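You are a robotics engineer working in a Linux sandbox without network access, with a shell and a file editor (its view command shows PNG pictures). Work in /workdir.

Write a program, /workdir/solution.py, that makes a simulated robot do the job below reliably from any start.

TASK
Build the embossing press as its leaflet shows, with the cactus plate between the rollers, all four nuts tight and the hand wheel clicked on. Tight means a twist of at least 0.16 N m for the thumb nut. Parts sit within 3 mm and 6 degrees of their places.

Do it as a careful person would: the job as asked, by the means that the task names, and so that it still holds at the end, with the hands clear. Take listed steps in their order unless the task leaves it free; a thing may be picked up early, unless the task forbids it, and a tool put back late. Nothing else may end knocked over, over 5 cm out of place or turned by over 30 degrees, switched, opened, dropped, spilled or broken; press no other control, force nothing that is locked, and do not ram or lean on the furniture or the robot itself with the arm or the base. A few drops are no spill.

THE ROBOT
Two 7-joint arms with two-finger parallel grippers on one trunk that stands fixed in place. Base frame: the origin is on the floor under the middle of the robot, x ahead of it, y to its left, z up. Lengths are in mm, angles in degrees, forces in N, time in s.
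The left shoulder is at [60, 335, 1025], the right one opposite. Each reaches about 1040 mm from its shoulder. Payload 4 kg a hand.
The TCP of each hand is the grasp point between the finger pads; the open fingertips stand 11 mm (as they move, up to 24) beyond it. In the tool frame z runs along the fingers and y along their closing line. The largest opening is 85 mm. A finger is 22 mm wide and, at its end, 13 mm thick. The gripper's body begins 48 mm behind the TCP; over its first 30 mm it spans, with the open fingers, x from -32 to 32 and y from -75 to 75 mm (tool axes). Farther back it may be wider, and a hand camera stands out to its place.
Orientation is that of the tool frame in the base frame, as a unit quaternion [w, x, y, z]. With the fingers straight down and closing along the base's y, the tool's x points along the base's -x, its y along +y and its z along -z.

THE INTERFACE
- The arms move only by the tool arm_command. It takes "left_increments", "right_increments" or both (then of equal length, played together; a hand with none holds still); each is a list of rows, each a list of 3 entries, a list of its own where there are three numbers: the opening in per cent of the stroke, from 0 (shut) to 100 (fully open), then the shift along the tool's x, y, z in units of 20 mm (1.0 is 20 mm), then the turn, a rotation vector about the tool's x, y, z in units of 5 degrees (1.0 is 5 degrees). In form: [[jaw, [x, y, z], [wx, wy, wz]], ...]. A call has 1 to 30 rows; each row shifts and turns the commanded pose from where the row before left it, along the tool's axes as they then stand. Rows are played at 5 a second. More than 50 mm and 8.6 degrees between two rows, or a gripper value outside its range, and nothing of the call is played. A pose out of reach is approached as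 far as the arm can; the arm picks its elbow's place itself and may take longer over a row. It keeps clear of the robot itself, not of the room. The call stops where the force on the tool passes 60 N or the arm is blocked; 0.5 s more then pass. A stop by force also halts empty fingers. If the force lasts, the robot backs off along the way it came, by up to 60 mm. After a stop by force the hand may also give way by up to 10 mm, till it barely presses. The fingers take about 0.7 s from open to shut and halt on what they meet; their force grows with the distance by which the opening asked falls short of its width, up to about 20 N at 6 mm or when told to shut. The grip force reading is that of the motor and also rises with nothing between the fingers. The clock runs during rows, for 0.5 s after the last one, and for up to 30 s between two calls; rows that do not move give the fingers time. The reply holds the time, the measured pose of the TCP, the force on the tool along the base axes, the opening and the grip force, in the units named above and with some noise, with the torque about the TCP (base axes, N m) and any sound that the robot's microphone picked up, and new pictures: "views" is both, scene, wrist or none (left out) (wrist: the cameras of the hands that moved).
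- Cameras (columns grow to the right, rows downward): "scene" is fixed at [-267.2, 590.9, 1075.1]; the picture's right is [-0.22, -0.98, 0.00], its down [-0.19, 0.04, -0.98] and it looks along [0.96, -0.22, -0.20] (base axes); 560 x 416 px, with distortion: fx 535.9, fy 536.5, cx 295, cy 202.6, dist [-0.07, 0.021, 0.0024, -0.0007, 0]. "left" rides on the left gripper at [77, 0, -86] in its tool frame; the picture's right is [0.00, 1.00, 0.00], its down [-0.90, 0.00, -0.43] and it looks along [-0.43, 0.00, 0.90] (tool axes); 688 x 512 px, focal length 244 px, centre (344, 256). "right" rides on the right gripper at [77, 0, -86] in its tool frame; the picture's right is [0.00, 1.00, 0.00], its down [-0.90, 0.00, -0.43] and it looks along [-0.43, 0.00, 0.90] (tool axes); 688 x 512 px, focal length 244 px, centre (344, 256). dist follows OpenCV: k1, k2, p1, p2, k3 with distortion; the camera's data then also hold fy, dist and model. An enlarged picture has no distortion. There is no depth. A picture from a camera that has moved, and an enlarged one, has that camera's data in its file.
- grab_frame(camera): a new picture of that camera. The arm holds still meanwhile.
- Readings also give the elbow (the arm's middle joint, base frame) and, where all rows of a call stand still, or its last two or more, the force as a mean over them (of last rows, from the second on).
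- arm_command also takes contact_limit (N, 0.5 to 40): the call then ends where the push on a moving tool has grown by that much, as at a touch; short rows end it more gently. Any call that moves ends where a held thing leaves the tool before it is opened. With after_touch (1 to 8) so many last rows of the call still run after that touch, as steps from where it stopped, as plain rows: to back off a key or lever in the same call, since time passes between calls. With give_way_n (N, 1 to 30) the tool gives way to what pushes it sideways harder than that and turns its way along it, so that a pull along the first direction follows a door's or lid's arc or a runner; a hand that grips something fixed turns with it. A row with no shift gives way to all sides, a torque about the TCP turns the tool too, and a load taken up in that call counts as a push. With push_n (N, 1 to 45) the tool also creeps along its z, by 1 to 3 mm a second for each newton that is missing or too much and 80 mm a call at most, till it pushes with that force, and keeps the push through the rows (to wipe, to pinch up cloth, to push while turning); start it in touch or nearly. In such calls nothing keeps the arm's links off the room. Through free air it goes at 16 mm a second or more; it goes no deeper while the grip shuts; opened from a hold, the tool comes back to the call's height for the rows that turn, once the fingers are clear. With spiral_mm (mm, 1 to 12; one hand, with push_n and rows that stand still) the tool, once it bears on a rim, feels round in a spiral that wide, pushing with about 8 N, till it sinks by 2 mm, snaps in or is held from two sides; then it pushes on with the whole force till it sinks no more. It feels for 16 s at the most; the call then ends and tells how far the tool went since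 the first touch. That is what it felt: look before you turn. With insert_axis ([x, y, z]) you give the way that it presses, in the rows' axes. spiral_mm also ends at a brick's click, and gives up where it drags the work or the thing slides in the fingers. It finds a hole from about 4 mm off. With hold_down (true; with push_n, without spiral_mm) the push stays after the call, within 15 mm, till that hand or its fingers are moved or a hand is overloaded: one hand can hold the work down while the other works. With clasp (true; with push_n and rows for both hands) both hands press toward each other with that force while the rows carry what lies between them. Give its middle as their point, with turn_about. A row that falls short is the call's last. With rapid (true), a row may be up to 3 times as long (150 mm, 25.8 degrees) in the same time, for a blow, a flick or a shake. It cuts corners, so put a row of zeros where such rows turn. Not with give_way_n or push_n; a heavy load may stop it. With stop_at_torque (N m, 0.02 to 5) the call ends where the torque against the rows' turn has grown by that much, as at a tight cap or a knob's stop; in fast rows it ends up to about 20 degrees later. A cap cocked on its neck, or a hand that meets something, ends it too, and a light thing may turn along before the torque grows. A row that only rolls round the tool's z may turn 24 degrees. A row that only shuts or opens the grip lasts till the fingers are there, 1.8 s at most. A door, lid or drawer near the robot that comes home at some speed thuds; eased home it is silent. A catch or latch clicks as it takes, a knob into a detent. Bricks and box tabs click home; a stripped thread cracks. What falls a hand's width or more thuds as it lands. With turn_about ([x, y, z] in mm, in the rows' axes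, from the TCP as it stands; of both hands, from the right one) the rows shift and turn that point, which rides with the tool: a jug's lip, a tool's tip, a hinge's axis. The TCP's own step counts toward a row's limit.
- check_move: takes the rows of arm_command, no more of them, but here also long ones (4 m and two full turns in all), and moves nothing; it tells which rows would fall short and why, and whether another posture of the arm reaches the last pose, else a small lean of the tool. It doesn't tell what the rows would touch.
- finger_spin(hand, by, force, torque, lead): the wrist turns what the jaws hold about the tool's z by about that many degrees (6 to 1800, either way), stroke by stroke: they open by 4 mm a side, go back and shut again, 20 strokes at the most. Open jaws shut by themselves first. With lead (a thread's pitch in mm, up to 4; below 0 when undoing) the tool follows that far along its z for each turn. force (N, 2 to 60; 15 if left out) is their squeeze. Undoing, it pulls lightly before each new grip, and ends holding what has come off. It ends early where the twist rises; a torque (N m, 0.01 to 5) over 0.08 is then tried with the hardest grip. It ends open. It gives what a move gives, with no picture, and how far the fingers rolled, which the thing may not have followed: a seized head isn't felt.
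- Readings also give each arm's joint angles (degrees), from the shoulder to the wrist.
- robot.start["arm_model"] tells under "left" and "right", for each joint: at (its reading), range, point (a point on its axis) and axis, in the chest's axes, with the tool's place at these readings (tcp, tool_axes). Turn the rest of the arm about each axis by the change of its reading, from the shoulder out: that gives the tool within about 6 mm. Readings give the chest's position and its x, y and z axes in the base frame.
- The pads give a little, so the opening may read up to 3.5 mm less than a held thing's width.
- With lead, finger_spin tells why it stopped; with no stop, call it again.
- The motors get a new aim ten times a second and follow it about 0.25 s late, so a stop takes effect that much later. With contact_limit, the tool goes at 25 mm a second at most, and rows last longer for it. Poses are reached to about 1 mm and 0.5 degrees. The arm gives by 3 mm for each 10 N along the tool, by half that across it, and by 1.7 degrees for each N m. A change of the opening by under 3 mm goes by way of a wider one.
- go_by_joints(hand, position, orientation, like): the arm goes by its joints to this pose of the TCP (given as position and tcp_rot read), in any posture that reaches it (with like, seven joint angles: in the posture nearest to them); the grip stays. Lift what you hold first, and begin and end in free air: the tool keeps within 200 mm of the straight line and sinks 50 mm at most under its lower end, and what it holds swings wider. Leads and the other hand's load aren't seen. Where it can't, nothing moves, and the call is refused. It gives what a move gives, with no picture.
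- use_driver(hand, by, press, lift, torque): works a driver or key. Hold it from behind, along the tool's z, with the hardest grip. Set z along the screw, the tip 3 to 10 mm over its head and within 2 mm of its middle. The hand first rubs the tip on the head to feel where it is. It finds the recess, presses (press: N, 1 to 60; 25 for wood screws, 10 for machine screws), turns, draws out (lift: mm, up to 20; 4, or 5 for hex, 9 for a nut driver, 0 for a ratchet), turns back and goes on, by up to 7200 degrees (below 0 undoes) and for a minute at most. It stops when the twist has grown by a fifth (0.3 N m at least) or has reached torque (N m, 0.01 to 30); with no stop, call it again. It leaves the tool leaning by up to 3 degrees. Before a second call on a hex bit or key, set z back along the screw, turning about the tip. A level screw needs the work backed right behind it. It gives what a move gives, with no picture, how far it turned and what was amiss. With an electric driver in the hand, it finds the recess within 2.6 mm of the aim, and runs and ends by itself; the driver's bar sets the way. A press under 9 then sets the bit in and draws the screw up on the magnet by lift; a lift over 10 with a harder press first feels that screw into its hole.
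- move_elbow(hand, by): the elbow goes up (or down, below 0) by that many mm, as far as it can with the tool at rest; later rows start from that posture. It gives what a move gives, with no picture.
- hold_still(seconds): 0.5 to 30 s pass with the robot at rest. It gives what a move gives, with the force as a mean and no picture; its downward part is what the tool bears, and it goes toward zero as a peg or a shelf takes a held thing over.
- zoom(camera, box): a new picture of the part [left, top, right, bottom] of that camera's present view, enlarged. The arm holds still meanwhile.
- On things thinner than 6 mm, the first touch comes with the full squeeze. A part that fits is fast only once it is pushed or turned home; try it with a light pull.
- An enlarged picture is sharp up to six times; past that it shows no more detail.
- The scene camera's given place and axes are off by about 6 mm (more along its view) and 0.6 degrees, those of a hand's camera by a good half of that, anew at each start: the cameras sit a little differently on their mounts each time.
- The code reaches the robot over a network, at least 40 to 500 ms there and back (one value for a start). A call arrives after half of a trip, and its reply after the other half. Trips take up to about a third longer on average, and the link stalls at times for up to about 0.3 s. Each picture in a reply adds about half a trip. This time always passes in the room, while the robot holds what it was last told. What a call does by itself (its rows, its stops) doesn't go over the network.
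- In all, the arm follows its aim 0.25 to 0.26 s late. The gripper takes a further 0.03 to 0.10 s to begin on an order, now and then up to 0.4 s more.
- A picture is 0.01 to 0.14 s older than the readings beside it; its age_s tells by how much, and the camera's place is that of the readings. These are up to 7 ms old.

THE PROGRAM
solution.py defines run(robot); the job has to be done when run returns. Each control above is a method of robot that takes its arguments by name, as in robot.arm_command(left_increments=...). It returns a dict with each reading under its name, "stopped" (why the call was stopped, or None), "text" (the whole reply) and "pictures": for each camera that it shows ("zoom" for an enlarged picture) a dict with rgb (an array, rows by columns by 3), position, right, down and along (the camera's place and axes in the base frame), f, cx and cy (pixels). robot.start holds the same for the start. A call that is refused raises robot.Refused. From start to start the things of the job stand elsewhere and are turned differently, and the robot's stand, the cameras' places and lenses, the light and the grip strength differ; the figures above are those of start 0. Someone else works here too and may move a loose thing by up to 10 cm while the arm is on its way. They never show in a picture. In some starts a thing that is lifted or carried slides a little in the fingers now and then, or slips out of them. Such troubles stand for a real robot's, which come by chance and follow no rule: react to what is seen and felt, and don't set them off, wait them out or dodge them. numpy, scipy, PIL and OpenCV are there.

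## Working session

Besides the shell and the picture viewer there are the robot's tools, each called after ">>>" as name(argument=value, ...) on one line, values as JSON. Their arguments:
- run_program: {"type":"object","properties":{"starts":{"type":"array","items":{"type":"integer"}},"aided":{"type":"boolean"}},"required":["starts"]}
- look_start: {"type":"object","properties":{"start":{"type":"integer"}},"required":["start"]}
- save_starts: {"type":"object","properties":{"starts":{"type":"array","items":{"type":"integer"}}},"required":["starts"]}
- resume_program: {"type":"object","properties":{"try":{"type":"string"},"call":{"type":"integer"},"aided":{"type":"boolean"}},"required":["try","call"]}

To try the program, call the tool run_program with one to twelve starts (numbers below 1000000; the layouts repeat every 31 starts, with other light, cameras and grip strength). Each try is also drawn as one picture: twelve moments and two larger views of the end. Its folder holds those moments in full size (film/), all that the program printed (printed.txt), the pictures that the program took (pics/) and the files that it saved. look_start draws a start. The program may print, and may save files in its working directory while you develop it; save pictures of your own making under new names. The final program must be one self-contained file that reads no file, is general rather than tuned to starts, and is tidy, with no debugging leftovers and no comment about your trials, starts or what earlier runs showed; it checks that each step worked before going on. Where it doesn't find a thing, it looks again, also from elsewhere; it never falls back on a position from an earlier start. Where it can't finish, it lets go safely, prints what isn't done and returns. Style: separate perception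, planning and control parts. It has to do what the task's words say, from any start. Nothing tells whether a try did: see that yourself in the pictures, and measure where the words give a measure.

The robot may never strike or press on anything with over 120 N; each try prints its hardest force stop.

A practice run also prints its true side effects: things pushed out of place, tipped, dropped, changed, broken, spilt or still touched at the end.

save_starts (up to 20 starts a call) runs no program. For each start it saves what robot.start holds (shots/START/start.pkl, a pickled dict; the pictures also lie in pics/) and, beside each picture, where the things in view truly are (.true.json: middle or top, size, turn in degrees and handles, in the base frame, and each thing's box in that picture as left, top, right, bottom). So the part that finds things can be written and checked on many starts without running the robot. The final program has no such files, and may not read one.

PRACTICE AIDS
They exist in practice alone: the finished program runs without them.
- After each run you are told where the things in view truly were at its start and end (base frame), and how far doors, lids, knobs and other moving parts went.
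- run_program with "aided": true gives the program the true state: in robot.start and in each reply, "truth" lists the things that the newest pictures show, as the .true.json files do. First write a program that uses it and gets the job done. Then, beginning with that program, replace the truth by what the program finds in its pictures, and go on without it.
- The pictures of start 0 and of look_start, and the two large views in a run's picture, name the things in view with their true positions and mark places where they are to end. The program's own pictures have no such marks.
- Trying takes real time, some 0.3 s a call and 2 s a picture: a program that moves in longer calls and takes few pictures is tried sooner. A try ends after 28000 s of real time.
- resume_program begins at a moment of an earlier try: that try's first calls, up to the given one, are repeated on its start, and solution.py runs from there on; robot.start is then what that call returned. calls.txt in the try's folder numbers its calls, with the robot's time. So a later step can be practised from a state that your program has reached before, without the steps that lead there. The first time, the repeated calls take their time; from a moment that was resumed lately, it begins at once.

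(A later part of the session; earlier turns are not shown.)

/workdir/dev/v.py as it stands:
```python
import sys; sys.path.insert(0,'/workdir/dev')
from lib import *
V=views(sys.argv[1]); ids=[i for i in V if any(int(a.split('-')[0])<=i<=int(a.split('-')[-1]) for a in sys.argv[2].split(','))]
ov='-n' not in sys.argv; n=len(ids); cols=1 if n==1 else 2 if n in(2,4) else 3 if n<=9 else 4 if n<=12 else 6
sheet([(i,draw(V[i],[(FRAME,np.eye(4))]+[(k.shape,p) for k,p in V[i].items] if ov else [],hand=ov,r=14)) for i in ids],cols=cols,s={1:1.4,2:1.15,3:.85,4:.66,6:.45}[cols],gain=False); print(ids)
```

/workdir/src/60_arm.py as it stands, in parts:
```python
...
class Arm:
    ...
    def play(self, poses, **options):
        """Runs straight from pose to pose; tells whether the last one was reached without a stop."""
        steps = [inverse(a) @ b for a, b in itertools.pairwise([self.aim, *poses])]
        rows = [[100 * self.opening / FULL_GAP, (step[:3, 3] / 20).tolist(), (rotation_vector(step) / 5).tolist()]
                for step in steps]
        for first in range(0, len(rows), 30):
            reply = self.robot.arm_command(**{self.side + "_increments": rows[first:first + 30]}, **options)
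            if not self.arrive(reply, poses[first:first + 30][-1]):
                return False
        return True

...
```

```bash
cd /workdir; grep -A40 '^#537' runs/021_start99/log.txt | grep -v '^   ' | grep -v zoom | cut -c1-420 | sed 's/_increments//; s/j7.*j6 [0-9.]*//; s/.insert_axis.: \[[^]]*\]//' | head -24; grep -h "spiral_mm" runs/021_start*/log.txt | sed 's/.*j6 [0-9.]*//' | cut -c1-200; grep -h "^inserted" runs/021_start*/log.txt | awk '{printf "%.1f ",$2}'
```

```text
#537 arm_command {'left': 3, 'push_n': 10, , 'spiral_mm': 4} t=1938.2 r27.1 c315 [506.2, 362.5, 798.7] F[-0.7, 0.6, -0.9] T[0.02, 0.0, -0.03] gap 53.6  the left tool went since the first touch: [12.5, 10.4, 4.7] | heard: snap | stopped in row 3 (left hand): it sank and bears again, or is held from two sides; the c
spiralled -2.24857352584786 [3.4 1.2 -4.0 -0.1 -1.7 1.7] [-0.92 -0.08 -0.9 ]
#538 arm_command {'left': 14, 'push_n': 25, } t=1941.8 r15.7 c315 [506.7, 363.0, 798.6] F[-18.2, -16.8, 7.0] T[-0.27, 0.32, 0.12] gap 53.6  
pushed -2.434538103010752 
#539 arm_command {'left': 10, 'contact_limit': 3} t=1944.7 r12.0 c315 [506.6, 363.0, 798.6] F[-11.4, -9.3, 3.7] T[-0.24, 0.35, 0.0] gap 53.6  
pulled -2.4746744677501056 False
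#540 arm_command {'left': 6, 'push_n': 8, } t=1946.7 r7.6 c315 [506.5, 362.9, 798.6] F[-6.0, -5.0, 2.5] T[-0.21, 0.24, 0.01] gap 53.6  
#541 arm_command {'left': 4} t=1948.4 r6.1 c315 [490.8, 348.2, 794.2] F[1.1, -0.7, -0.6] T[0.02, -0.04, 0.04] gap 53.6  heard: pop
in hand [-0.2 -0.9 1.3 -0.0 0.0 -0.0] 0.7167136306315858 91
press [0.0 0.0 0.0 0.0 0.0 0.0] 0.0 2
#543 arm_command {'left': 1, 'contact_limit': 6} t=1950.4 r2.7 c316 [490.8, 348.4, 795.5] F[0.2, 0.7, -1.6] T[0.03, 0.01, 0.0] gap 53.6  
#544 arm_command {'left': 12, 'contact_limit': 6} t=1952.1 r4.6 c316 [495.8, 352.1, 797.0] F[-1.4, -0.6, 0.6] T[0.03, 0.0, 0.0] gap 53.6  stopped in row 4 (left hand): the force on the tool changed by as much as was asked; the commanded pose now lies on the row's line, as far along as the tool got
inserted 12.587634804876956 [-12.5 1.4 -3.2 -0.2 0.7 0.0] [-0.56 -1.42  0.6 ]
#545 arm_command {'left': 3, 'push_n': 10, , 'spiral_mm': 4} t=1955.4 r12.9 c316 [506.5, 362.7, 798.2] F[-0.5, -0.1, 0.3] T[0.0, 0.02, -0.01] gap 53.6  the left tool went since the first touch: [10.0, 10.7, 1.9] | heard: snap | stopped in row 3 (left hand): it sank and bears again, or is held from two sides; the co
spiralled -1.9713763209016122 [2.6 1.4 -2.3 -0.1 -0.8 0.3] [-0.28 -0.43  0.3 ]
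#546 arm_command {'left': 14, 'push_n': 25, } t=1959.0 r13.6 c316 [507.0, 363.2, 798.0] F[-19.4, -15.8, 7.3] T[-0.25, 0.28, 0.14] gap 53.6  
pushed -2.2053486661685042 
#547 arm_command {'left': 10, 'contact_limit': 3} t=1961.9 r9.7 c316 [506.9, 363.2, 798.0] F[-11.2, -10.9, 3.1] T[-0.29, 0.27, 0.04] gap 53.6  
pulled -2.1550051132021224 False
#548 arm_command {'left': 6, 'push_n': 8, } t=1963.9 r7.0 c316 [506.7, 363.1, 798.1] F[-5.9, -4.8, 1.1] T[-0.18, 0.21, -0.08] gap 53.6  
#549 arm_command {'left': 4} t=1965.5 r6.0 c316 [491.4, 350.3, 793.6] F[-0.4, 0.0, 0.1] T[0.03, -0.01, 0.0] gap 53.6  heard: pop
in hand [0.0 -0.7 0.8 -0.1 0.0 0.2] 0.7701538799662103 85
press [-0.7 1.5 -0.6 -0.2 0.0 0.0] 0.7164869432763439 22
#551 arm_command {'left': 2, 'contact_limit': 6} t=1967.8 r2.8 c316 [487.1, 345.9, 797.0] F[0.1, 0.4, -0.5] T[0.03, -0.06, 0.0] gap 53.6  
 the left tool went since the first touch: [-1.5, 0.5, -65.1] | stopped in row 3 (left hand): it sank and bears again, or is held from two sides; the commanded pose is now the measured one
 the left tool went since the first touch: [-0.9, 0.5, -30.4] | stopped in row 3 (left hand): it sank and bears again, or is held from two sides; the commanded pose is now the measured one
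 the left tool went since the first touch: [-2.6, 3.1, -5.3] | stopped in row 3 (left hand): it sank and bears again, or is held from two sides; the commanded pose is now the measured one
 the left tool went since the first touch: [-2.9, 1.0, -5.2] | stops so far: 1, the hardest at 60 N | stopped in row 3 (left hand): it sank and bears again, or is held from two sides; the commanded po
 the left tool went since the first touch: [0.8, 1.0, 0.2] | stops so far: 1, the hardest at 60 N | stopped in row 3 (left hand): it sank and bears again, or is held from two sides; the commanded pose
 the left tool went since the first touch: [0.2, -0.2, -6.3] | stops so far: 1, the hardest at 60 N | stopped in row 3 (left hand): it sank and bears again, or is held from two sides; the commanded po
 the right tool went since the first touch: [-1.3, -1.7, -32.9] | stopped in row 3 (right hand): it sank and bears again, or is held from two sides; the commanded pose is now the measured one
 the left tool went since the first touch: [-2.0, 1.1, -52.1]
 the left tool went since the first touch: [-0.7, -0.2, 0.2] | stopped in row 3 (left hand): it sank and bears again, or is held from two sides; the commanded pose is now the measured one
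 the left tool went since the first touch: [-0.7, -0.3, -30.4] | stopped in row 3 (left hand): it sank and bears again, or is held from two sides; the commanded pose is now the measured one
 the left tool went since the first touch: [-0.3, 0.3, -0.9]
 the left tool went since the first touch: [-2.0, -0.6, -5.9] | stopped in row 3 (left hand): it sank and bears again, or is held from two sides; the commanded pose is now the measured one
 the left tool went since the first touch: [12.5, 10.4, 4.7] | heard: snap | stopped in row 3 (left hand): it sank and bears again, or is held from two sides; the commanded pose is now the measured on
 the left tool went since the first touch: [10.0, 10.7, 1.9] | heard: snap | stopped in row 3 (left hand): it sank and bears again, or is held from two sides; the commanded pose is now the measured on
0.4 1.4 0.4 -0.0 -1.2 -1.0 0.3 0.8 0.0 0.2 -0.5 0.3 0.0 -0.5 0.7 1.0 0.6 -0.3 1.4 0.6 0.7 0.8 1.3 1.5 1.6 1.7 0.6 1.4 -0.1 2.0 1.2 0.1 4.9 4.6 5.7 0.0 65.9 2.1 0.3 1.0 1.2 1.7 0.9 -0.0 0.9 0.8 1.2 0.7 30.3 0.4 5.8 1.1 -0.2 1.1 0.2 0.2 6.3 6.0 6.3 4.9 -0.3 1.1 0.6 0.7 1.4 -0.8 -1.4 -0.0 0.6 0.6 0.6 -0.2 0.5 1.4 0.9 -0.6 -0.1 5.8 5.2 5.4 4.6 -0.2 0.5 1.0 0.5 0.7 1.4 1.3 0.0 0.8 0.2 0.3 5.8 5.2 5.5 5.7 3.0 -0.6 0.0 1.5 1.0 0.6 6.1 2.5 2.0 1.6 0.7 0.0 0.2 5.8 5.1 11.4 0.2 -0.3 0.7 0.7 33.5 0.2 1.6 0.5 1.0 -0.3 0.5 56.6 0.6 1.8 32.6 30.2 0.8 2.5 1.4 1.3 0.8 0.4 10.9 5.8 11.7 6.0 13.8 12.6 -0.9 
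```

```bash
cd /workdir; (grep -B14 '^#536' runs/021_start99/log.txt;  grep -A22 '^#551' runs/021_start99/log.txt) | grep -v '^   ' | cut -c1-330 | sed 's/_increments//; s/j7.*j6 [0-9.]*//; s/.insert_axis.: \[[^]]*\]//' | cut -c1-190; grep '^TRANSFER' runs/021_start99/log.txt | tail -1;  python3 dev/v.py 021_start99 531 534 542 550
```

```text
#527 arm_command {'left': 5} t=1908.6 r3.0 c310 [814.0, 308.4, 816.4] F[0.6, -0.1, 0.2] T[0.01, 0.03, 0.0] gap 53.6  
#528 zoom {} t=None r1.5 c310  
in hand [0.2 1.1 -0.7 0.1 0.0 0.3] 0.8312848984796708 90
route [163.6 7.3 117.7 118.8 -17.1 -179.0] [33.0 -80.3 152.4 66.5 -11.8 -171.5] [8.9 -83.6 106.9 82.1 -5.6 179.5] [-8.5 -108.1 81.7 86.4 -14.0 -178.8] [0.2 -98.1 52.1 90.1 -7.8 180.0]
#529 go_by_joints {'hand': 'left'} t=1917.6 r12.5 c315 [675.8, 301.5, 857.6] F[-0.2, -0.8, -0.8] T[0.0, 0.01, -0.01] gap 53.6  
#530 go_by_joints {'hand': 'left'} t=1921.1 r7.3 c315 [520.3, 333.7, 892.6] F[0.2, -0.2, 0.3] T[0.0, -0.01, 0.04] gap 53.6  
#531 go_by_joints {'hand': 'left'} t=1922.8 r4.1 c315 [502.2, 347.6, 847.5] F[1.1, 0.4, -1.2] T[-0.02, 0.01, -0.02] gap 53.6  
#532 go_by_joints {'hand': 'left'} t=1925.5 r5.7 c315 [473.6, 344.1, 821.5] F[-0.4, 0.3, -0.2] T[0.0, -0.01, -0.01] gap 53.6  
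#533 go_by_joints {'hand': 'left'} t=1927.3 r3.7 c315 [485.7, 344.5, 792.4] F[-1.1, -0.5, -1.5] T[0.0, 0.02, 0.01] gap 53.6  
#534 zoom {} t=None r1.5 c315  
in hand [-0.0 -0.1 2.1 0.1 0.0 -0.1] 0.7463497692915354 90
press [0.8 0.0 -0.0 0.0 -0.0 0.0] 0.24957752919526482 1
#535 arm_command {'left': 1, 'contact_limit': 6} t=1929.4 r2.6 c315 [486.5, 344.2, 793.8] F[0.2, 0.1, -0.3] T[0.0, 0.01, -0.01] gap 53.6  
#536 arm_command {'left': 12, 'contact_limit': 6} t=1931.9 r6.8 c315 [493.6, 351.7, 794.1] F[-0.9, -0.4, -1.2] T[-0.01, -0.01, 0.0] gap 53.6  stopped in row 8 (left hand): the force on the t
#551 arm_command {'left': 2, 'contact_limit': 6} t=1967.8 r2.8 c316 [487.1, 345.9, 797.0] F[0.1, 0.4, -0.5] T[0.03, -0.06, 0.0] gap 53.6  
#552 zoom {} t=None r1.9 c316  
in hand [0.1 -0.1 0.2 -0.1 0.0 0.1] 0.7926697305338974 92
press [2.4 0.0 -0.1 0.0 -0.0 0.0] 0.33113910241291594 3
#553 arm_command {'left': 1, 'contact_limit': 6} t=1970.0 r2.5 c317 [488.3, 346.5, 797.6] F[0.4, -0.6, -0.7] T[0.05, -0.02, -0.01] gap 53.6  
#554 arm_command {'left': 12, 'contact_limit': 6} t=1973.3 r11.2 c317 [504.3, 364.0, 799.6] F[-0.5, -2.8, 0.0] T[-0.18, 0.12, -0.02] gap 53.6  heard: snap
inserted -0.8785218837871724 [1.3 -1.1 -2.9 0.1 -0.0 -0.1] [ 1.64 -2.32  0.  ]
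#555 arm_command {'left': 14, 'push_n': 25, } t=1976.9 r15.0 c317 [505.2, 364.0, 798.2] F[-17.9, -18.4, 3.7] T[-0.27, 0.27, 0.16] gap 53.6  
pushed -1.076415014571765 
#556 arm_command {'left': 10, 'contact_limit': 3} t=1978.2 r5.9 c317 [504.9, 364.0, 798.2] F[0.2, -1.1, -2.6] T[-0.12, 0.12, 0.04] gap 53.6  stopped in row 2 (left hand): the force on the to
pulled -1.0906638352324904 True
#557 arm_command {'left': 6, 'push_n': 8, } t=1980.2 r9.2 c317 [504.7, 364.2, 798.6] F[-4.1, -6.1, -3.2] T[-0.19, 0.13, 0.02] gap 53.6  
#558 zoom {} t=None r2.4 c317  
in hand [-0.1 0.2 0.3 -0.0 -0.0 -0.0] 0.8223988005887307 22
to go -1.312774969902037
#559 arm_command {'left': 2} t=1982.7 r5.5 c317 [504.7, 364.1, 798.6] F[-0.4, 0.3, 0.0] T[-0.01, 0.02, -0.03] gap 71.2  
#560 arm_command {'left': 6} t=1984.7 r2.5 c317 [504.1, 363.4, 841.4] F[0.2, -0.6, 0.4] T[-0.04, -0.01, -0.01] gap 71.2  
#561 arm_command {'left': 2} t=1986.2 r1.7 c317 [504.0, 363.5, 841.0] F[0.3, 1.1, -0.3] T[0.01, -0.02, 0.05] gap 84.9  
#562 zoom {} t=None r2.4 c317  
press [2.1 -2.7 1.4 -0.5 0.0 0.0] 0.6222227722509709 63
SEAT hand wheel [-3.2 0.6 -0.5 -0.7 0.0 1.3] 0.805782671868062 44
route [-3.6 -68.2 190.0 87.0 -5.6 180.0]
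TRANSFER left [0.0 -2.2 -16.4 90.0 7.5 0.0] [255.1 109.3 46.9 93.6 -7.4 164.9] [-0.0 -72.9 52.9 90.0 -7.5 180.0] [ 0.  0. 30.] 71 71 23.683085938218433Traceback (most recent call last):
  File "/workdir/dev/v.py", line 5, in <module>
    sheet([(i,draw(V[i],[(FRAME,np.eye(4))]+[(k.shape,p) for k,p in V[i].items] if ov else [],hand=ov,r=14)) for i in ids],cols=cols,s={1:1.4,2:1.15,3:.85,4:.66,6:.45}[cols],gain=False); print(ids)
    ~~~~~^^^^^^^^^^^^^^^^^^^^^^^^^^^^^^^^^^^^^^^^^^^^^^^^^^^^^^^^^^^^^^^^^^^^^^^^^^^^^^^^^^^^^^^^^^^^^^^^^^^^^^^^^^^^^^^^^^^^^^^^^^^^^^^^^^^^^^^^^^^^^^^^^^^^^^^^^^^^^^^^^^^^^^^^^^^^^^^^
  File "/workdir/dev/zs.py", line 17, in sheet
    cv2.imwrite(name,np.vstack([np.hstack(o[i:i+cols]) for i in range(0,len(o),cols)]))
                     ~~~~~~~~~^^^^^^^^^^^^^^^^^^^^^^^^^^^^^^^^^^^^^^^^^^^^^^^^^^^^^^^^
    return _nx.concatenate(arrs, 0, dtype=dtype, casting=casting)
           ~~~~~~~~~~~~~~~^^^^^^^^^^^^^^^^^^^^^^^^^^^^^^^^^^^^^^^
ValueError: need at least one array to concatenate
```

View /workdir/view/a.png

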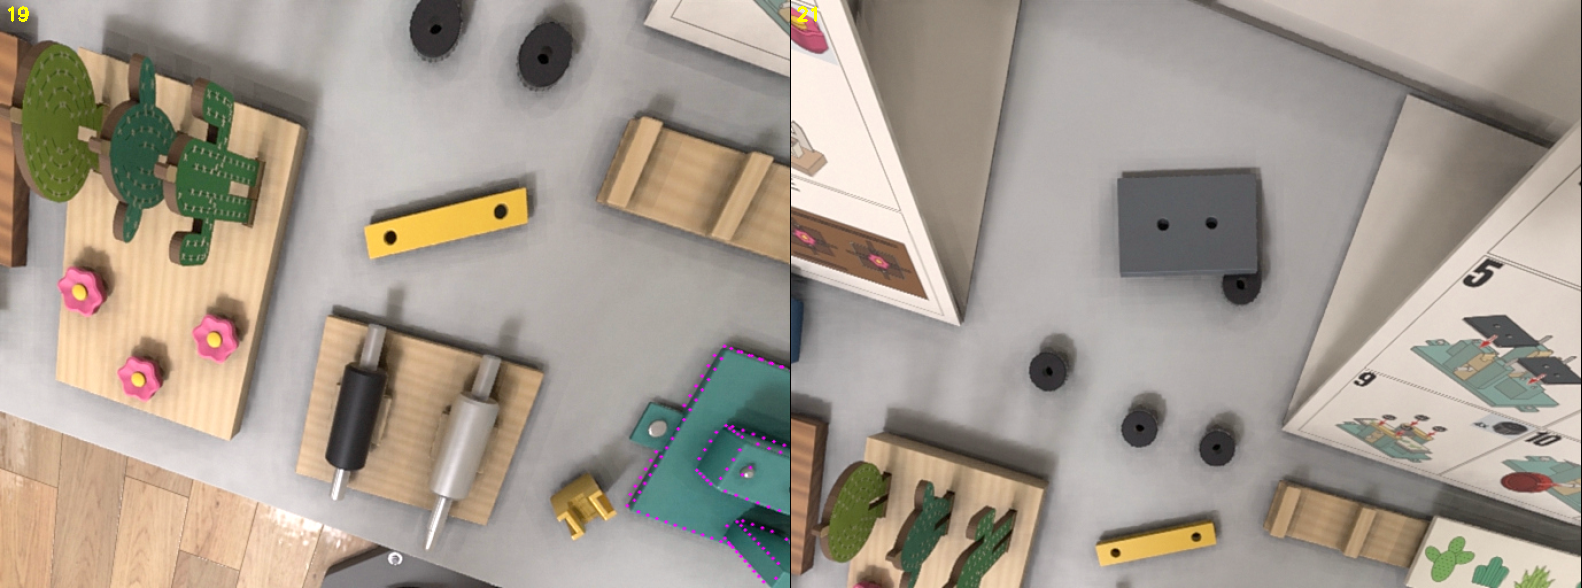

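```bash
cd /workdir; cat dev/v.py; ls runs/021_start99/view5*; python3 dev/v.py 021_start99 528,534,542,552
```

```text
import sys; sys.path.insert(0,'/workdir/dev')
from lib import *
V=views(sys.argv[1]); ids=[i for i in V if any(int(a.split('-')[0])<=i<=int(a.split('-')[-1]) for a in sys.argv[2].split(','))]
ov='-n' not in sys.argv; n=len(ids); cols=1 if n==1 else 2 if n in(2,4) else 3 if n<=9 else 4 if n<=12 else 6
sheet([(i,draw(V[i],[(FRAME,np.eye(4))]+[(k.shape,p) for k,p in V[i].items] if ov else [],hand=ov,r=14)) for i in ids],cols=cols,s={1:1.4,2:1.15,3:.85,4:.66,6:.45}[cols],gain=False); print(ids)
runs/021_start99/view502.pkl
runs/021_start99/view506.pkl
runs/021_start99/view509.pkl
runs/021_start99/view517.pkl
runs/021_start99/view519.pkl
runs/021_start99/view521.pkl
runs/021_start99/view523.pkl
runs/021_start99/view528.pkl
runs/021_start99/view534.pkl
runs/021_start99/view542.pkl
runs/021_start99/view550.pkl
runs/021_start99/view552.pkl
runs/021_start99/view558.pkl
runs/021_start99/view562.pkl
runs/021_start99/view564.pkl
runs/021_start99/view566.pkl
runs/021_start99/view568.pkl
[528, 534, 542, 552]
```

View /workdir/view/a.png

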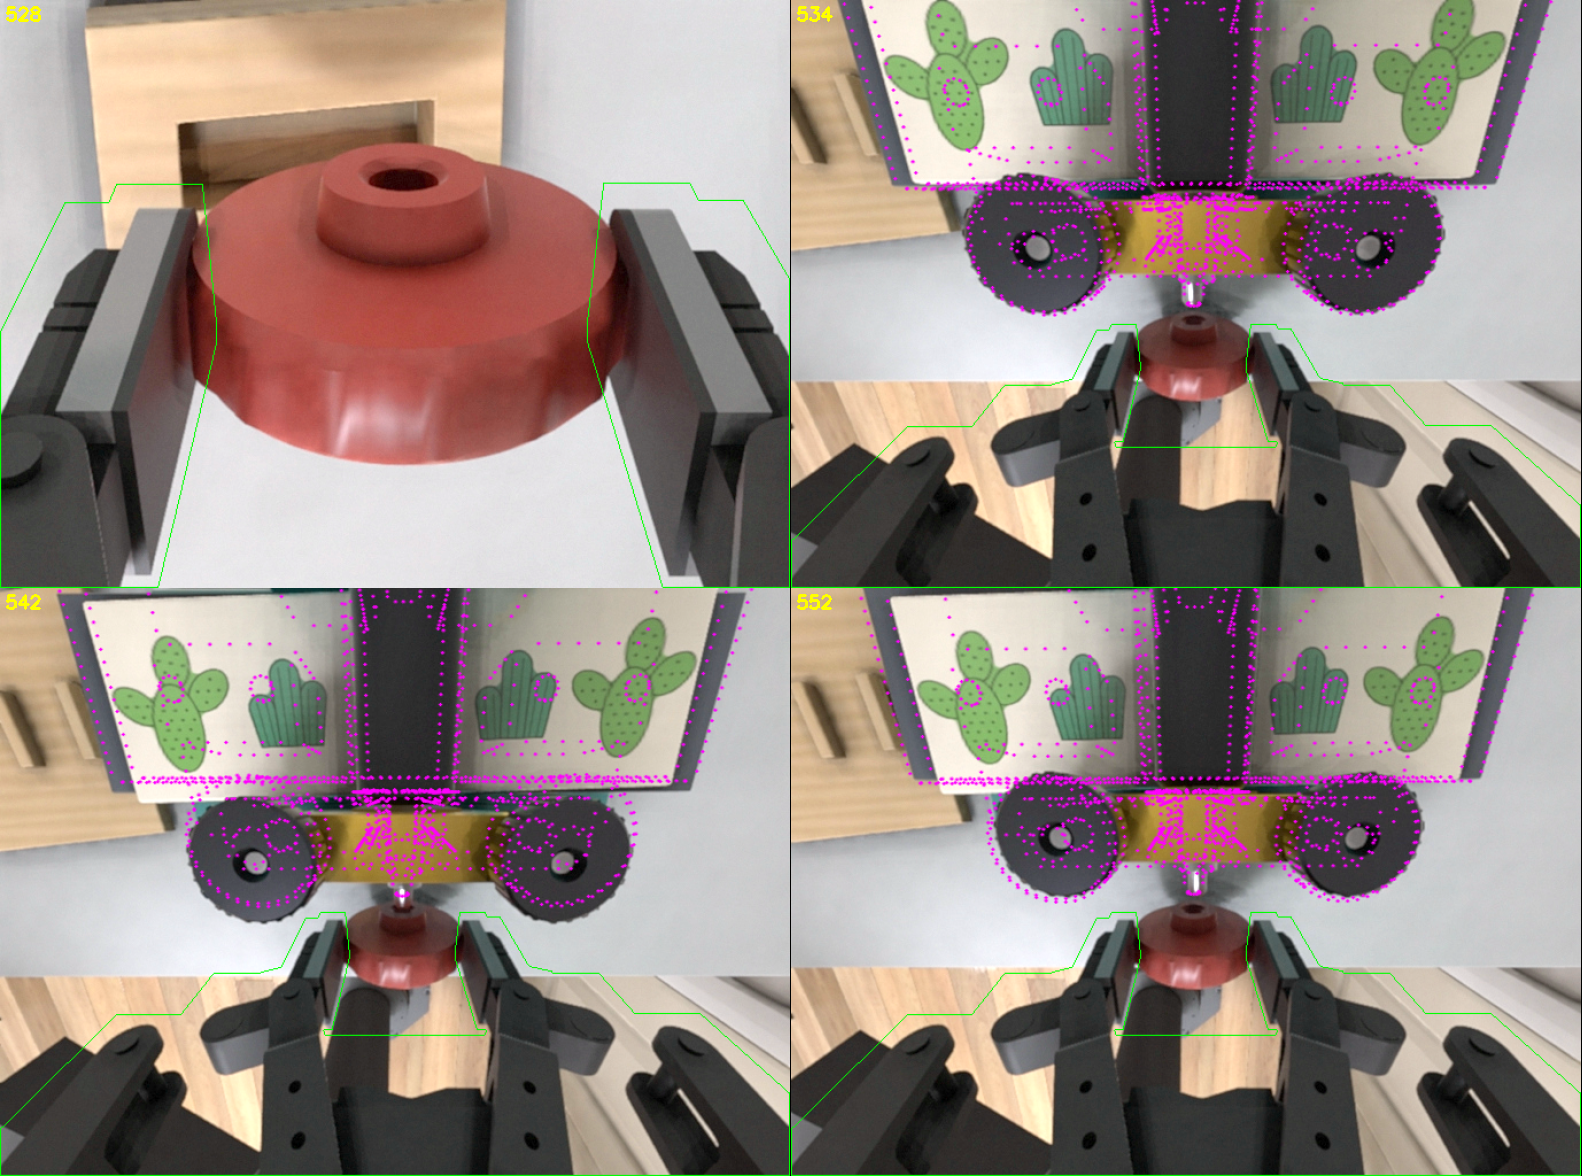

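```bash
cd /workdir; sed -n '120,258p' src/20_view.py; grep -h "^in hand" runs/021_start*/log.txt | tr -d '[]' | awk '{d=sqrt($3*$3+$4*$4+$5*$5); r=sqrt($6*$6+$7*$7+$8*$8); if (d>1.9||r>3) print}' | cut -c1-70 | head -50
```

```text
    offsets = steps[span + 1:-span - 1] + step * np.clip((before - after) / (2 * (before - 2 * top + after) - 1e-9), -1, 1)
    strength = np.maximum(top - 0.04, 0) * ((top > before) & (top >= after))
    return points, across, offsets, strength / (strength + 0.2)


@dataclass
class Fit:
    place: np.ndarray
    support: float
    count: int
    mount: np.ndarray


READING_SLACK = np.array([0.6, 0.6, 0.6, 0.08, 0.08, 0.08])
MOUNT_SLACK = np.array([3.0, 3.0, 4.0, 0.7, 0.7, 0.7])
FREE = (30, 30, 30, 30, 30, 30)
LEVEL = (30, 30, 0.2, 0.2, 0.2, 30)
ON_BENCH = (30, 30, 0.001, 0.001, 0.001, 30)


def nudge(state):
    return pose(state[:3], rotation(state[3:]))


def likelihoods(offsets, clarity, expected, width):
    return clarity * np.exp(-0.5 * ((offsets - expected[:, None]) / width[:, None]) ** 2)


def vote(rows, offsets, clarity, slack, reach, noise):
    """The shift of the shape, within reach and slack, that brings most of its edges onto the picture's."""
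    width = np.maximum(reach / 8, noise)
    stations = np.linspace(-reach, reach, 17)
    table = np.array([likelihoods(offsets, clarity, np.full(len(rows), s), width).max(1) for s in stations])
    trials = np.array(list(itertools.product(*[stations[2:-2] if s > reach / 2 else [0.0] for s in slack[:3]])))
    expected = np.round(trials @ rows[:, :3].T * 8 / reach).astype(int) + 8
    votes = table[np.clip(expected, 0, 16), np.arange(len(rows))].sum(1)
    return trials[(votes * (1 - 0.05 * np.linalg.norm(trials, axis=1) / reach)).argmax()]


def fit(shape, guess, views, reaches, slack=FREE, axes=np.eye(3), blockers=(), calibrate=False):
    """Moves the shape from the guess till its edges lie on those of the pictures.

    The slack tells how far, in mm and degrees along the given axes, the guess may be off. With
    several views each camera's pose may give within the noise of its reading; with calibrate, the
    seat of the camera on its mount is found too. The support is the share of edges that were found.
    """
    def jacobian(points, across, origin, frame):
        return np.hstack([across @ frame, np.radians(np.cross(points - origin, across) @ frame)])

    def placed():
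        return pose(guess[:3, 3] + axes @ state[0, :3], rotation(axes @ state[0, 3:]) @ guess[:3, :3])

    slacks = np.array([slack, MOUNT_SLACK if calibrate else [1e-3] * 6]
                      + [READING_SLACK if len(views) > 1 else [1e-3] * 6] * len(views), float)
    stiffness, state = slacks.ravel() ** -2, np.zeros(slacks.shape)
    support, count = 0.0, 0
    for stage, reach in enumerate(reaches):
        place, terms = placed(), []
        for k, view in enumerate(views):
            recorded = view.pose
            view.pose = recorded @ nudge(state[1] + state[2 + k])
            points, across, offsets, clarity = edge_candidates(view, shape, place, reach, blockers)
            rows = np.zeros((len(points), *state.shape))
            rows[:, 0] = jacobian(points, across, place[:3, 3], axes)
            rows[:, 1] = rows[:, 2 + k] = -jacobian(points, across, view.eye, view.pose[:3, :3])
            noise = np.full(len(points), max(0.35, 0.8 * view.pixel_size(place[:3, 3])))
            terms.append((rows.reshape(len(points), state.size), offsets, clarity, noise))
            view.pose = recorded
        rows, offsets, clarity, noise = (np.concatenate(column) for column in zip(*terms))
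        step, count = np.zeros(state.size), len(rows)
        if stage == 0 and reach > 2 and count:
            step[:3] = vote(rows, offsets, clarity, slack, reach, noise)
        for share in (0.35, 0.3, 0.25, 0.2, 0.15, 0.12):
            width = np.maximum(share * reach, noise)
            shares = likelihoods(offsets, clarity ** 2, rows @ step, width)
            total = shares.sum(1) + 1e-9
            weights = total / (total + 0.05) / width ** 2
            step = np.linalg.solve(rows.T @ (rows * weights[:, None]) + np.diag(stiffness),
                                   rows.T @ (weights * (shares * offsets).sum(1) / total) - stiffness * state.ravel())
        state += step.reshape(state.shape)
        found = likelihoods(offsets, np.minimum(3 * clarity, 1), rows @ step, 1.3 * noise)
        support = found.max(1, initial=0).sum() / (count + 3)
    return Fit(placed(), float(support), count, nudge(state[1]))


def teal_pixels(view):
    red, green, blue = np.moveaxis(view.log, 2, 0)
    return ((green - red > 0.22) & (blue - red > 0.15) & (green - blue > -0.15)).astype(np.float32)


def find_frame(views, base):
    """The rough pose of the press's frame, with its front toward the robot's base, or None."""
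    cell = 5.0
    xs, ys = np.meshgrid(np.arange(100, 1150, cell), np.arange(-900, 900, cell), indexing="ij")
    layers = []
    for height in (8, 35):
        points = apply(base, np.stack([xs, ys, np.full_like(xs, BENCH_HEIGHT + height)], -1))
        teal = sum(view.sample(teal_pixels(view) * view.clear, points) for view in views)
        seen = sum(view.sample(view.clear, points) for view in views)
        layers.append(((teal - 2 * (seen - teal)) / np.maximum(seen, 1.5)).astype(np.float32))
    u, v = (np.indices((51, 51)) - 25) * cell
    best = (0.25, None)
    for yaw in range(0, 180, 3):
        x, y = abs(rotation(-yaw * Z)[:2, :2] @ [u.ravel(), v.ravel()]).reshape(2, 51, 51)
        sections = [(x < 100) & (y < 50), (x > 36) & (x < 80) & (y < 14) | (x > 10) & (x < 42) & (abs(y - 40) < 6)]
        score = sum(share * cv2.filter2D(layer, -1, section / section.sum())
                    for share, layer, section in zip((0.7, 0.3), layers, sections))
        peak = np.unravel_index(score.argmax(), score.shape)
        if score[peak] > best[0]:
            best = (score[peak], shift(xs[peak], ys[peak], BENCH_HEIGHT) @ turn(Z, yaw))
    place = best[1]
    if place is None:
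        return None
    if place[:2, 1] @ place[:2, 3] < 0:
        place = place @ turn(Z, 180)
    fits = [fit(FRAME, base @ place @ turn(Z, yaw), [view], (10, 5, 3, 2), ON_BENCH) for yaw in (-3, 0, 3) for view in views]
    return max(fits, key=lambda found: found.support * min(found.count, 300)).place


PRESS_SLACK = (2.5, 2.5, 0.6, 0.1, 0.1, 0.4)
SEAT_SLACK = (2, 2, 1, 2, 2, 2)
JUST_TAKEN = (2.5, 0.6, 0.7, 0.7, 0.5, 0.7)
CARRIED = (0.5, 0.3, 0.5, 0.3, 0.3, 0.3)
SLID = (2.0, 0.4, 12.0, 0.7, 8.0, 0.7)


def find_in_hand(shape, tool, hold, view, slack, blockers):
    """Fits a held thing near its hold, its pose in the tool's axes, or else where it may have slid or swung to."""
    guess, closing = tool @ hold, tool[:3, 1]
    best = fit(shape, guess, [view], (2.5, 1.5, 1), slack, tool[:3, :3], blockers)
    if best.support > 0.8:
        return best
    axes = pointing(unit(closing * closing[2] - Z), tool[:3, 0])
    pads = tool @ shift(z=fingertip(view.gap) - 8)
    slid = [fit(shape, pads @ turn(Y, a) @ inverse(pads) @ guess, [view], (12, 6, 3, 1.5, 1), SLID, axes, blockers)
            for a in (0, -7, 7, -15, 15, -25, 25)]
    slid = max(slid, key=lambda found: found.support * min(found.count, best.count))
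    note("   slid", show(inverse(guess) @ slid.place), slid.support, slid.count, "firm", best.support, best.count)
    return slid if slid.support * min(slid.count, best.count) > (best.support + 0.12) * best.count else best
in hand -3.7 0.4 -7.4 -0.2 26.8 -0.1 0.5180146033381864 4
in hand -2.4 -1.3 0.7 0.4 0.0 0.0 0.9128883507585246 61
in hand 2.7 0.1 -1.3 -0.1 -12.4 -0.2 0.7851446529077855 12
in hand -0.4 -0.5 -6.7 0.3 -4.6 -0.1 0.7620459967661751 10
in hand 1.7 0.4 -0.9 -0.5 0.1 -0.7 0.9296690260661072 106
in hand -1.9 -0.3 -5.4 0.3 10.9 -0.3 0.5565822549747783 6
in hand -0.2 -8.0 -3.5 0.2 0.1 -26.0 0.47115004157031753 72
in hand -2.5 0.0 -0.3 -0.0 15.1 0.0 0.3994302200524157 2
in hand 3.4 -0.7 0.5 -0.7 -0.1 -0.1 0.8296962233262768 70
in hand 2.3 0.5 0.4 0.7 -0.7 0.1 0.9049610214385848 51
in hand -4.4 -0.1 2.7 -0.1 25.6 -0.2 0.6005503339457556 5
in hand 3.5 0.1 1.7 -0.1 -19.2 0.2 0.801725469846853 68
in hand -4.8 -0.8 23.2 0.6 -10.8 -0.4 0.738855955148165 65
in hand -0.0 -0.1 2.1 0.1 0.0 -0.1 0.7463497692915354 90
```

```bash
cd /workdir; grep -A2 '^#534\|^#542\|^#550' runs/021_start99/log.txt | cut -c1-150; grep -h -A1 "^   slid" runs/021_start*/log.txt | grep -v '^--' | paste - - | tr -d '[]' | awk '{printf "%s %s %s | %s %s %s  s%.2f n%d | firm %.2f n%d | took %s %s %s\n",$2,$3,$4,$5,$6,$7,$8,$9,$11,$12,$15,$16,$17}' | awk '{d=sqrt($1*$1+$2*$2+$3*$3); if (d>1.8) print}' | head -70
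```

```text
#534 zoom {} t=None r1.5 c315  
   slid [-0.2 -1.3 4.8 -0.1 0.0 -1.5] 0.8104183613832383 94 firm 0.7463497692915354 90
in hand [-0.0 -0.1 2.1 0.1 0.0 -0.1] 0.7463497692915354 90
--
#542 zoom {} t=None r1.5 c315  
   slid [-0.2 -1.8 3.1 -0.1 -0.0 -0.9] 0.760218368967332 93 firm 0.7167136306315858 91
in hand [-0.2 -0.9 1.3 -0.0 0.0 -0.0] 0.7167136306315858 91
--
#550 zoom {} t=None r1.5 c316  
   slid [-0.0 -1.1 1.7 -0.2 -0.0 -0.1] 0.7812511018482133 86 firm 0.7701538799662103 85
in hand [0.0 -0.7 0.8 -0.1 0.0 0.2] 0.7701538799662103 85
-1.6 0.7 -10.7 | -0.5 14.7 -0.1  s0.68 n7 | firm 0.62 n7 | took 0.3 0.6 0.1
-3.7 0.4 -7.4 | -0.2 26.8 -0.1  s0.52 n4 | firm 0.32 n2 | took -3.7 0.4 -7.4
-0.1 5.0 -5.9 | -0.0 0.0 -3.5  s0.78 n58 | firm 0.77 n56 | took -0.1 0.3 -0.1
0.2 4.7 -5.5 | -0.4 -0.1 -2.8  s0.81 n59 | firm 0.78 n58 | took 0.1 0.5 -0.3
2.7 0.1 -1.3 | -0.1 -12.4 -0.2  s0.79 n12 | firm 0.63 n10 | took 2.7 0.1 -1.3
-0.4 -0.5 -6.7 | 0.3 -4.6 -0.1  s0.76 n10 | firm 0.62 n8 | took -0.4 -0.5 -6.7
-0.1 3.6 -4.1 | -0.1 -0.0 -2.6  s0.75 n63 | firm 0.78 n60 | took -0.1 0.1 0.1
0.7 0.0 -6.5 | 0.6 -16.3 -0.6  s0.76 n14 | firm 0.72 n19 | took 0.1 -0.1 -0.1
-0.0 -1.4 -1.4 | -0.0 0.2 -2.5  s0.79 n71 | firm 0.76 n68 | took -0.0 -0.3 -0.1
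2.6 0.1 0.1 | -0.0 -0.1 -0.1  s0.71 n60 | firm 0.79 n60 | took -0.0 0.0 0.1
-1.9 -0.3 -5.4 | 0.3 10.9 -0.3  s0.56 n6 | firm 0.25 n1 | took -1.9 -0.3 -5.4
0.2 2.1 -4.8 | -0.7 -0.3 -8.3  s0.65 n79 | firm 0.76 n76 | took -0.0 -0.0 0.0
-0.1 1.3 -4.3 | -0.6 -0.2 -9.0  s0.65 n80 | firm 0.76 n76 | took -0.4 -0.2 -0.0
0.3 1.8 -4.5 | -0.6 -0.2 -8.6  s0.65 n80 | firm 0.76 n76 | took -0.0 -0.0 0.0
-0.1 1.5 -4.5 | -0.7 -0.1 -8.4  s0.65 n79 | firm 0.78 n75 | took -0.3 -0.6 0.3
0.3 1.8 -4.7 | -0.6 -0.0 -8.9  s0.67 n79 | firm 0.76 n75 | took -0.0 -0.0 0.0
-0.0 2.6 -5.7 | -0.8 -0.3 -8.1  s0.66 n79 | firm 0.73 n74 | took -0.3 0.2 -0.7
0.3 2.4 -5.0 | -0.7 -0.2 -8.2  s0.66 n79 | firm 0.74 n75 | took -0.0 0.1 -0.0
-0.0 2.1 -5.1 | -0.7 -0.2 -8.4  s0.65 n79 | firm 0.76 n75 | took -0.3 -0.0 -0.2
0.3 2.1 -4.9 | -0.5 -0.2 -8.5  s0.66 n79 | firm 0.76 n75 | took -0.0 0.0 -0.0
0.1 1.1 -5.6 | -0.4 -0.1 -8.8  s0.66 n79 | firm 0.79 n74 | took -0.3 -0.7 -1.2
-0.0 2.1 -5.7 | -0.5 -0.2 -8.3  s0.67 n79 | firm 0.76 n74 | took -0.3 -0.2 -0.8
0.3 2.0 -4.7 | -0.7 -0.2 -8.7  s0.67 n79 | firm 0.76 n75 | took -0.0 0.0 0.0
-0.2 -8.0 -3.5 | 0.2 0.1 -26.0  s0.47 n72 | firm 0.20 n73 | took -0.2 -8.0 -3.5
-2.5 0.0 -0.3 | -0.0 15.1 0.0  s0.40 n2 | firm 0.25 n1 | took -2.5 0.0 -0.3
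-0.0 2.7 -3.2 | -0.0 -0.0 -1.6  s0.80 n59 | firm 0.73 n58 | took 0.0 0.5 -0.4
1.1 0.2 -1.6 | -0.1 -6.1 0.1  s0.68 n7 | firm 0.65 n6 | took -0.0 0.1 -0.0
-0.3 4.5 -5.4 | -0.2 -0.0 -2.9  s0.75 n58 | firm 0.73 n53 | took -0.0 0.5 -0.3
-4.4 -0.1 2.7 | -0.1 25.6 -0.2  s0.60 n5 | firm 0.44 n3 | took -4.4 -0.1 2.7
3.5 0.1 1.7 | -0.1 -19.2 0.2  s0.80 n68 | firm 0.61 n63 | took 3.5 0.1 1.7
0.8 0.1 -2.6 | 0.2 -6.3 0.2  s0.91 n81 | firm 0.79 n69 | took 0.0 0.0 -0.2
-0.8 0.5 -3.9 | -0.5 12.3 0.2  s0.61 n6 | firm 0.59 n5 | took 0.1 0.4 0.0
0.1 3.4 -4.0 | -0.0 0.0 -2.2  s0.73 n61 | firm 0.73 n56 | took -0.2 0.1 -0.1
-0.1 2.2 -1.3 | 0.2 0.1 -18.9  s0.65 n19 | firm 0.52 n25 | took -0.1 -0.9 -0.2
0.1 -4.7 -1.0 | 0.1 0.0 -17.2  s0.72 n14 | firm 0.49 n24 | took -0.0 -0.1 -0.2
-4.8 -0.8 23.2 | 0.6 -10.8 -0.4  s0.74 n65 | firm 0.57 n62 | took -4.8 -0.8 23.2
0.0 -1.2 -1.4 | -0.0 -0.0 -2.5  s0.76 n68 | firm 0.73 n66 | took -0.0 -0.2 -0.1
-0.2 -1.3 4.8 | -0.1 0.0 -1.5  s0.81 n94 | firm 0.75 n90 | took -0.0 -0.1 2.1
-0.2 -1.8 3.1 | -0.1 -0.0 -0.9  s0.76 n93 | firm 0.72 n91 | took -0.2 -0.9 1.3
-0.0 -1.1 1.7 | -0.2 -0.0 -0.1  s0.78 n86 | firm 0.77 n85 | took 0.0 -0.7 0.8
```

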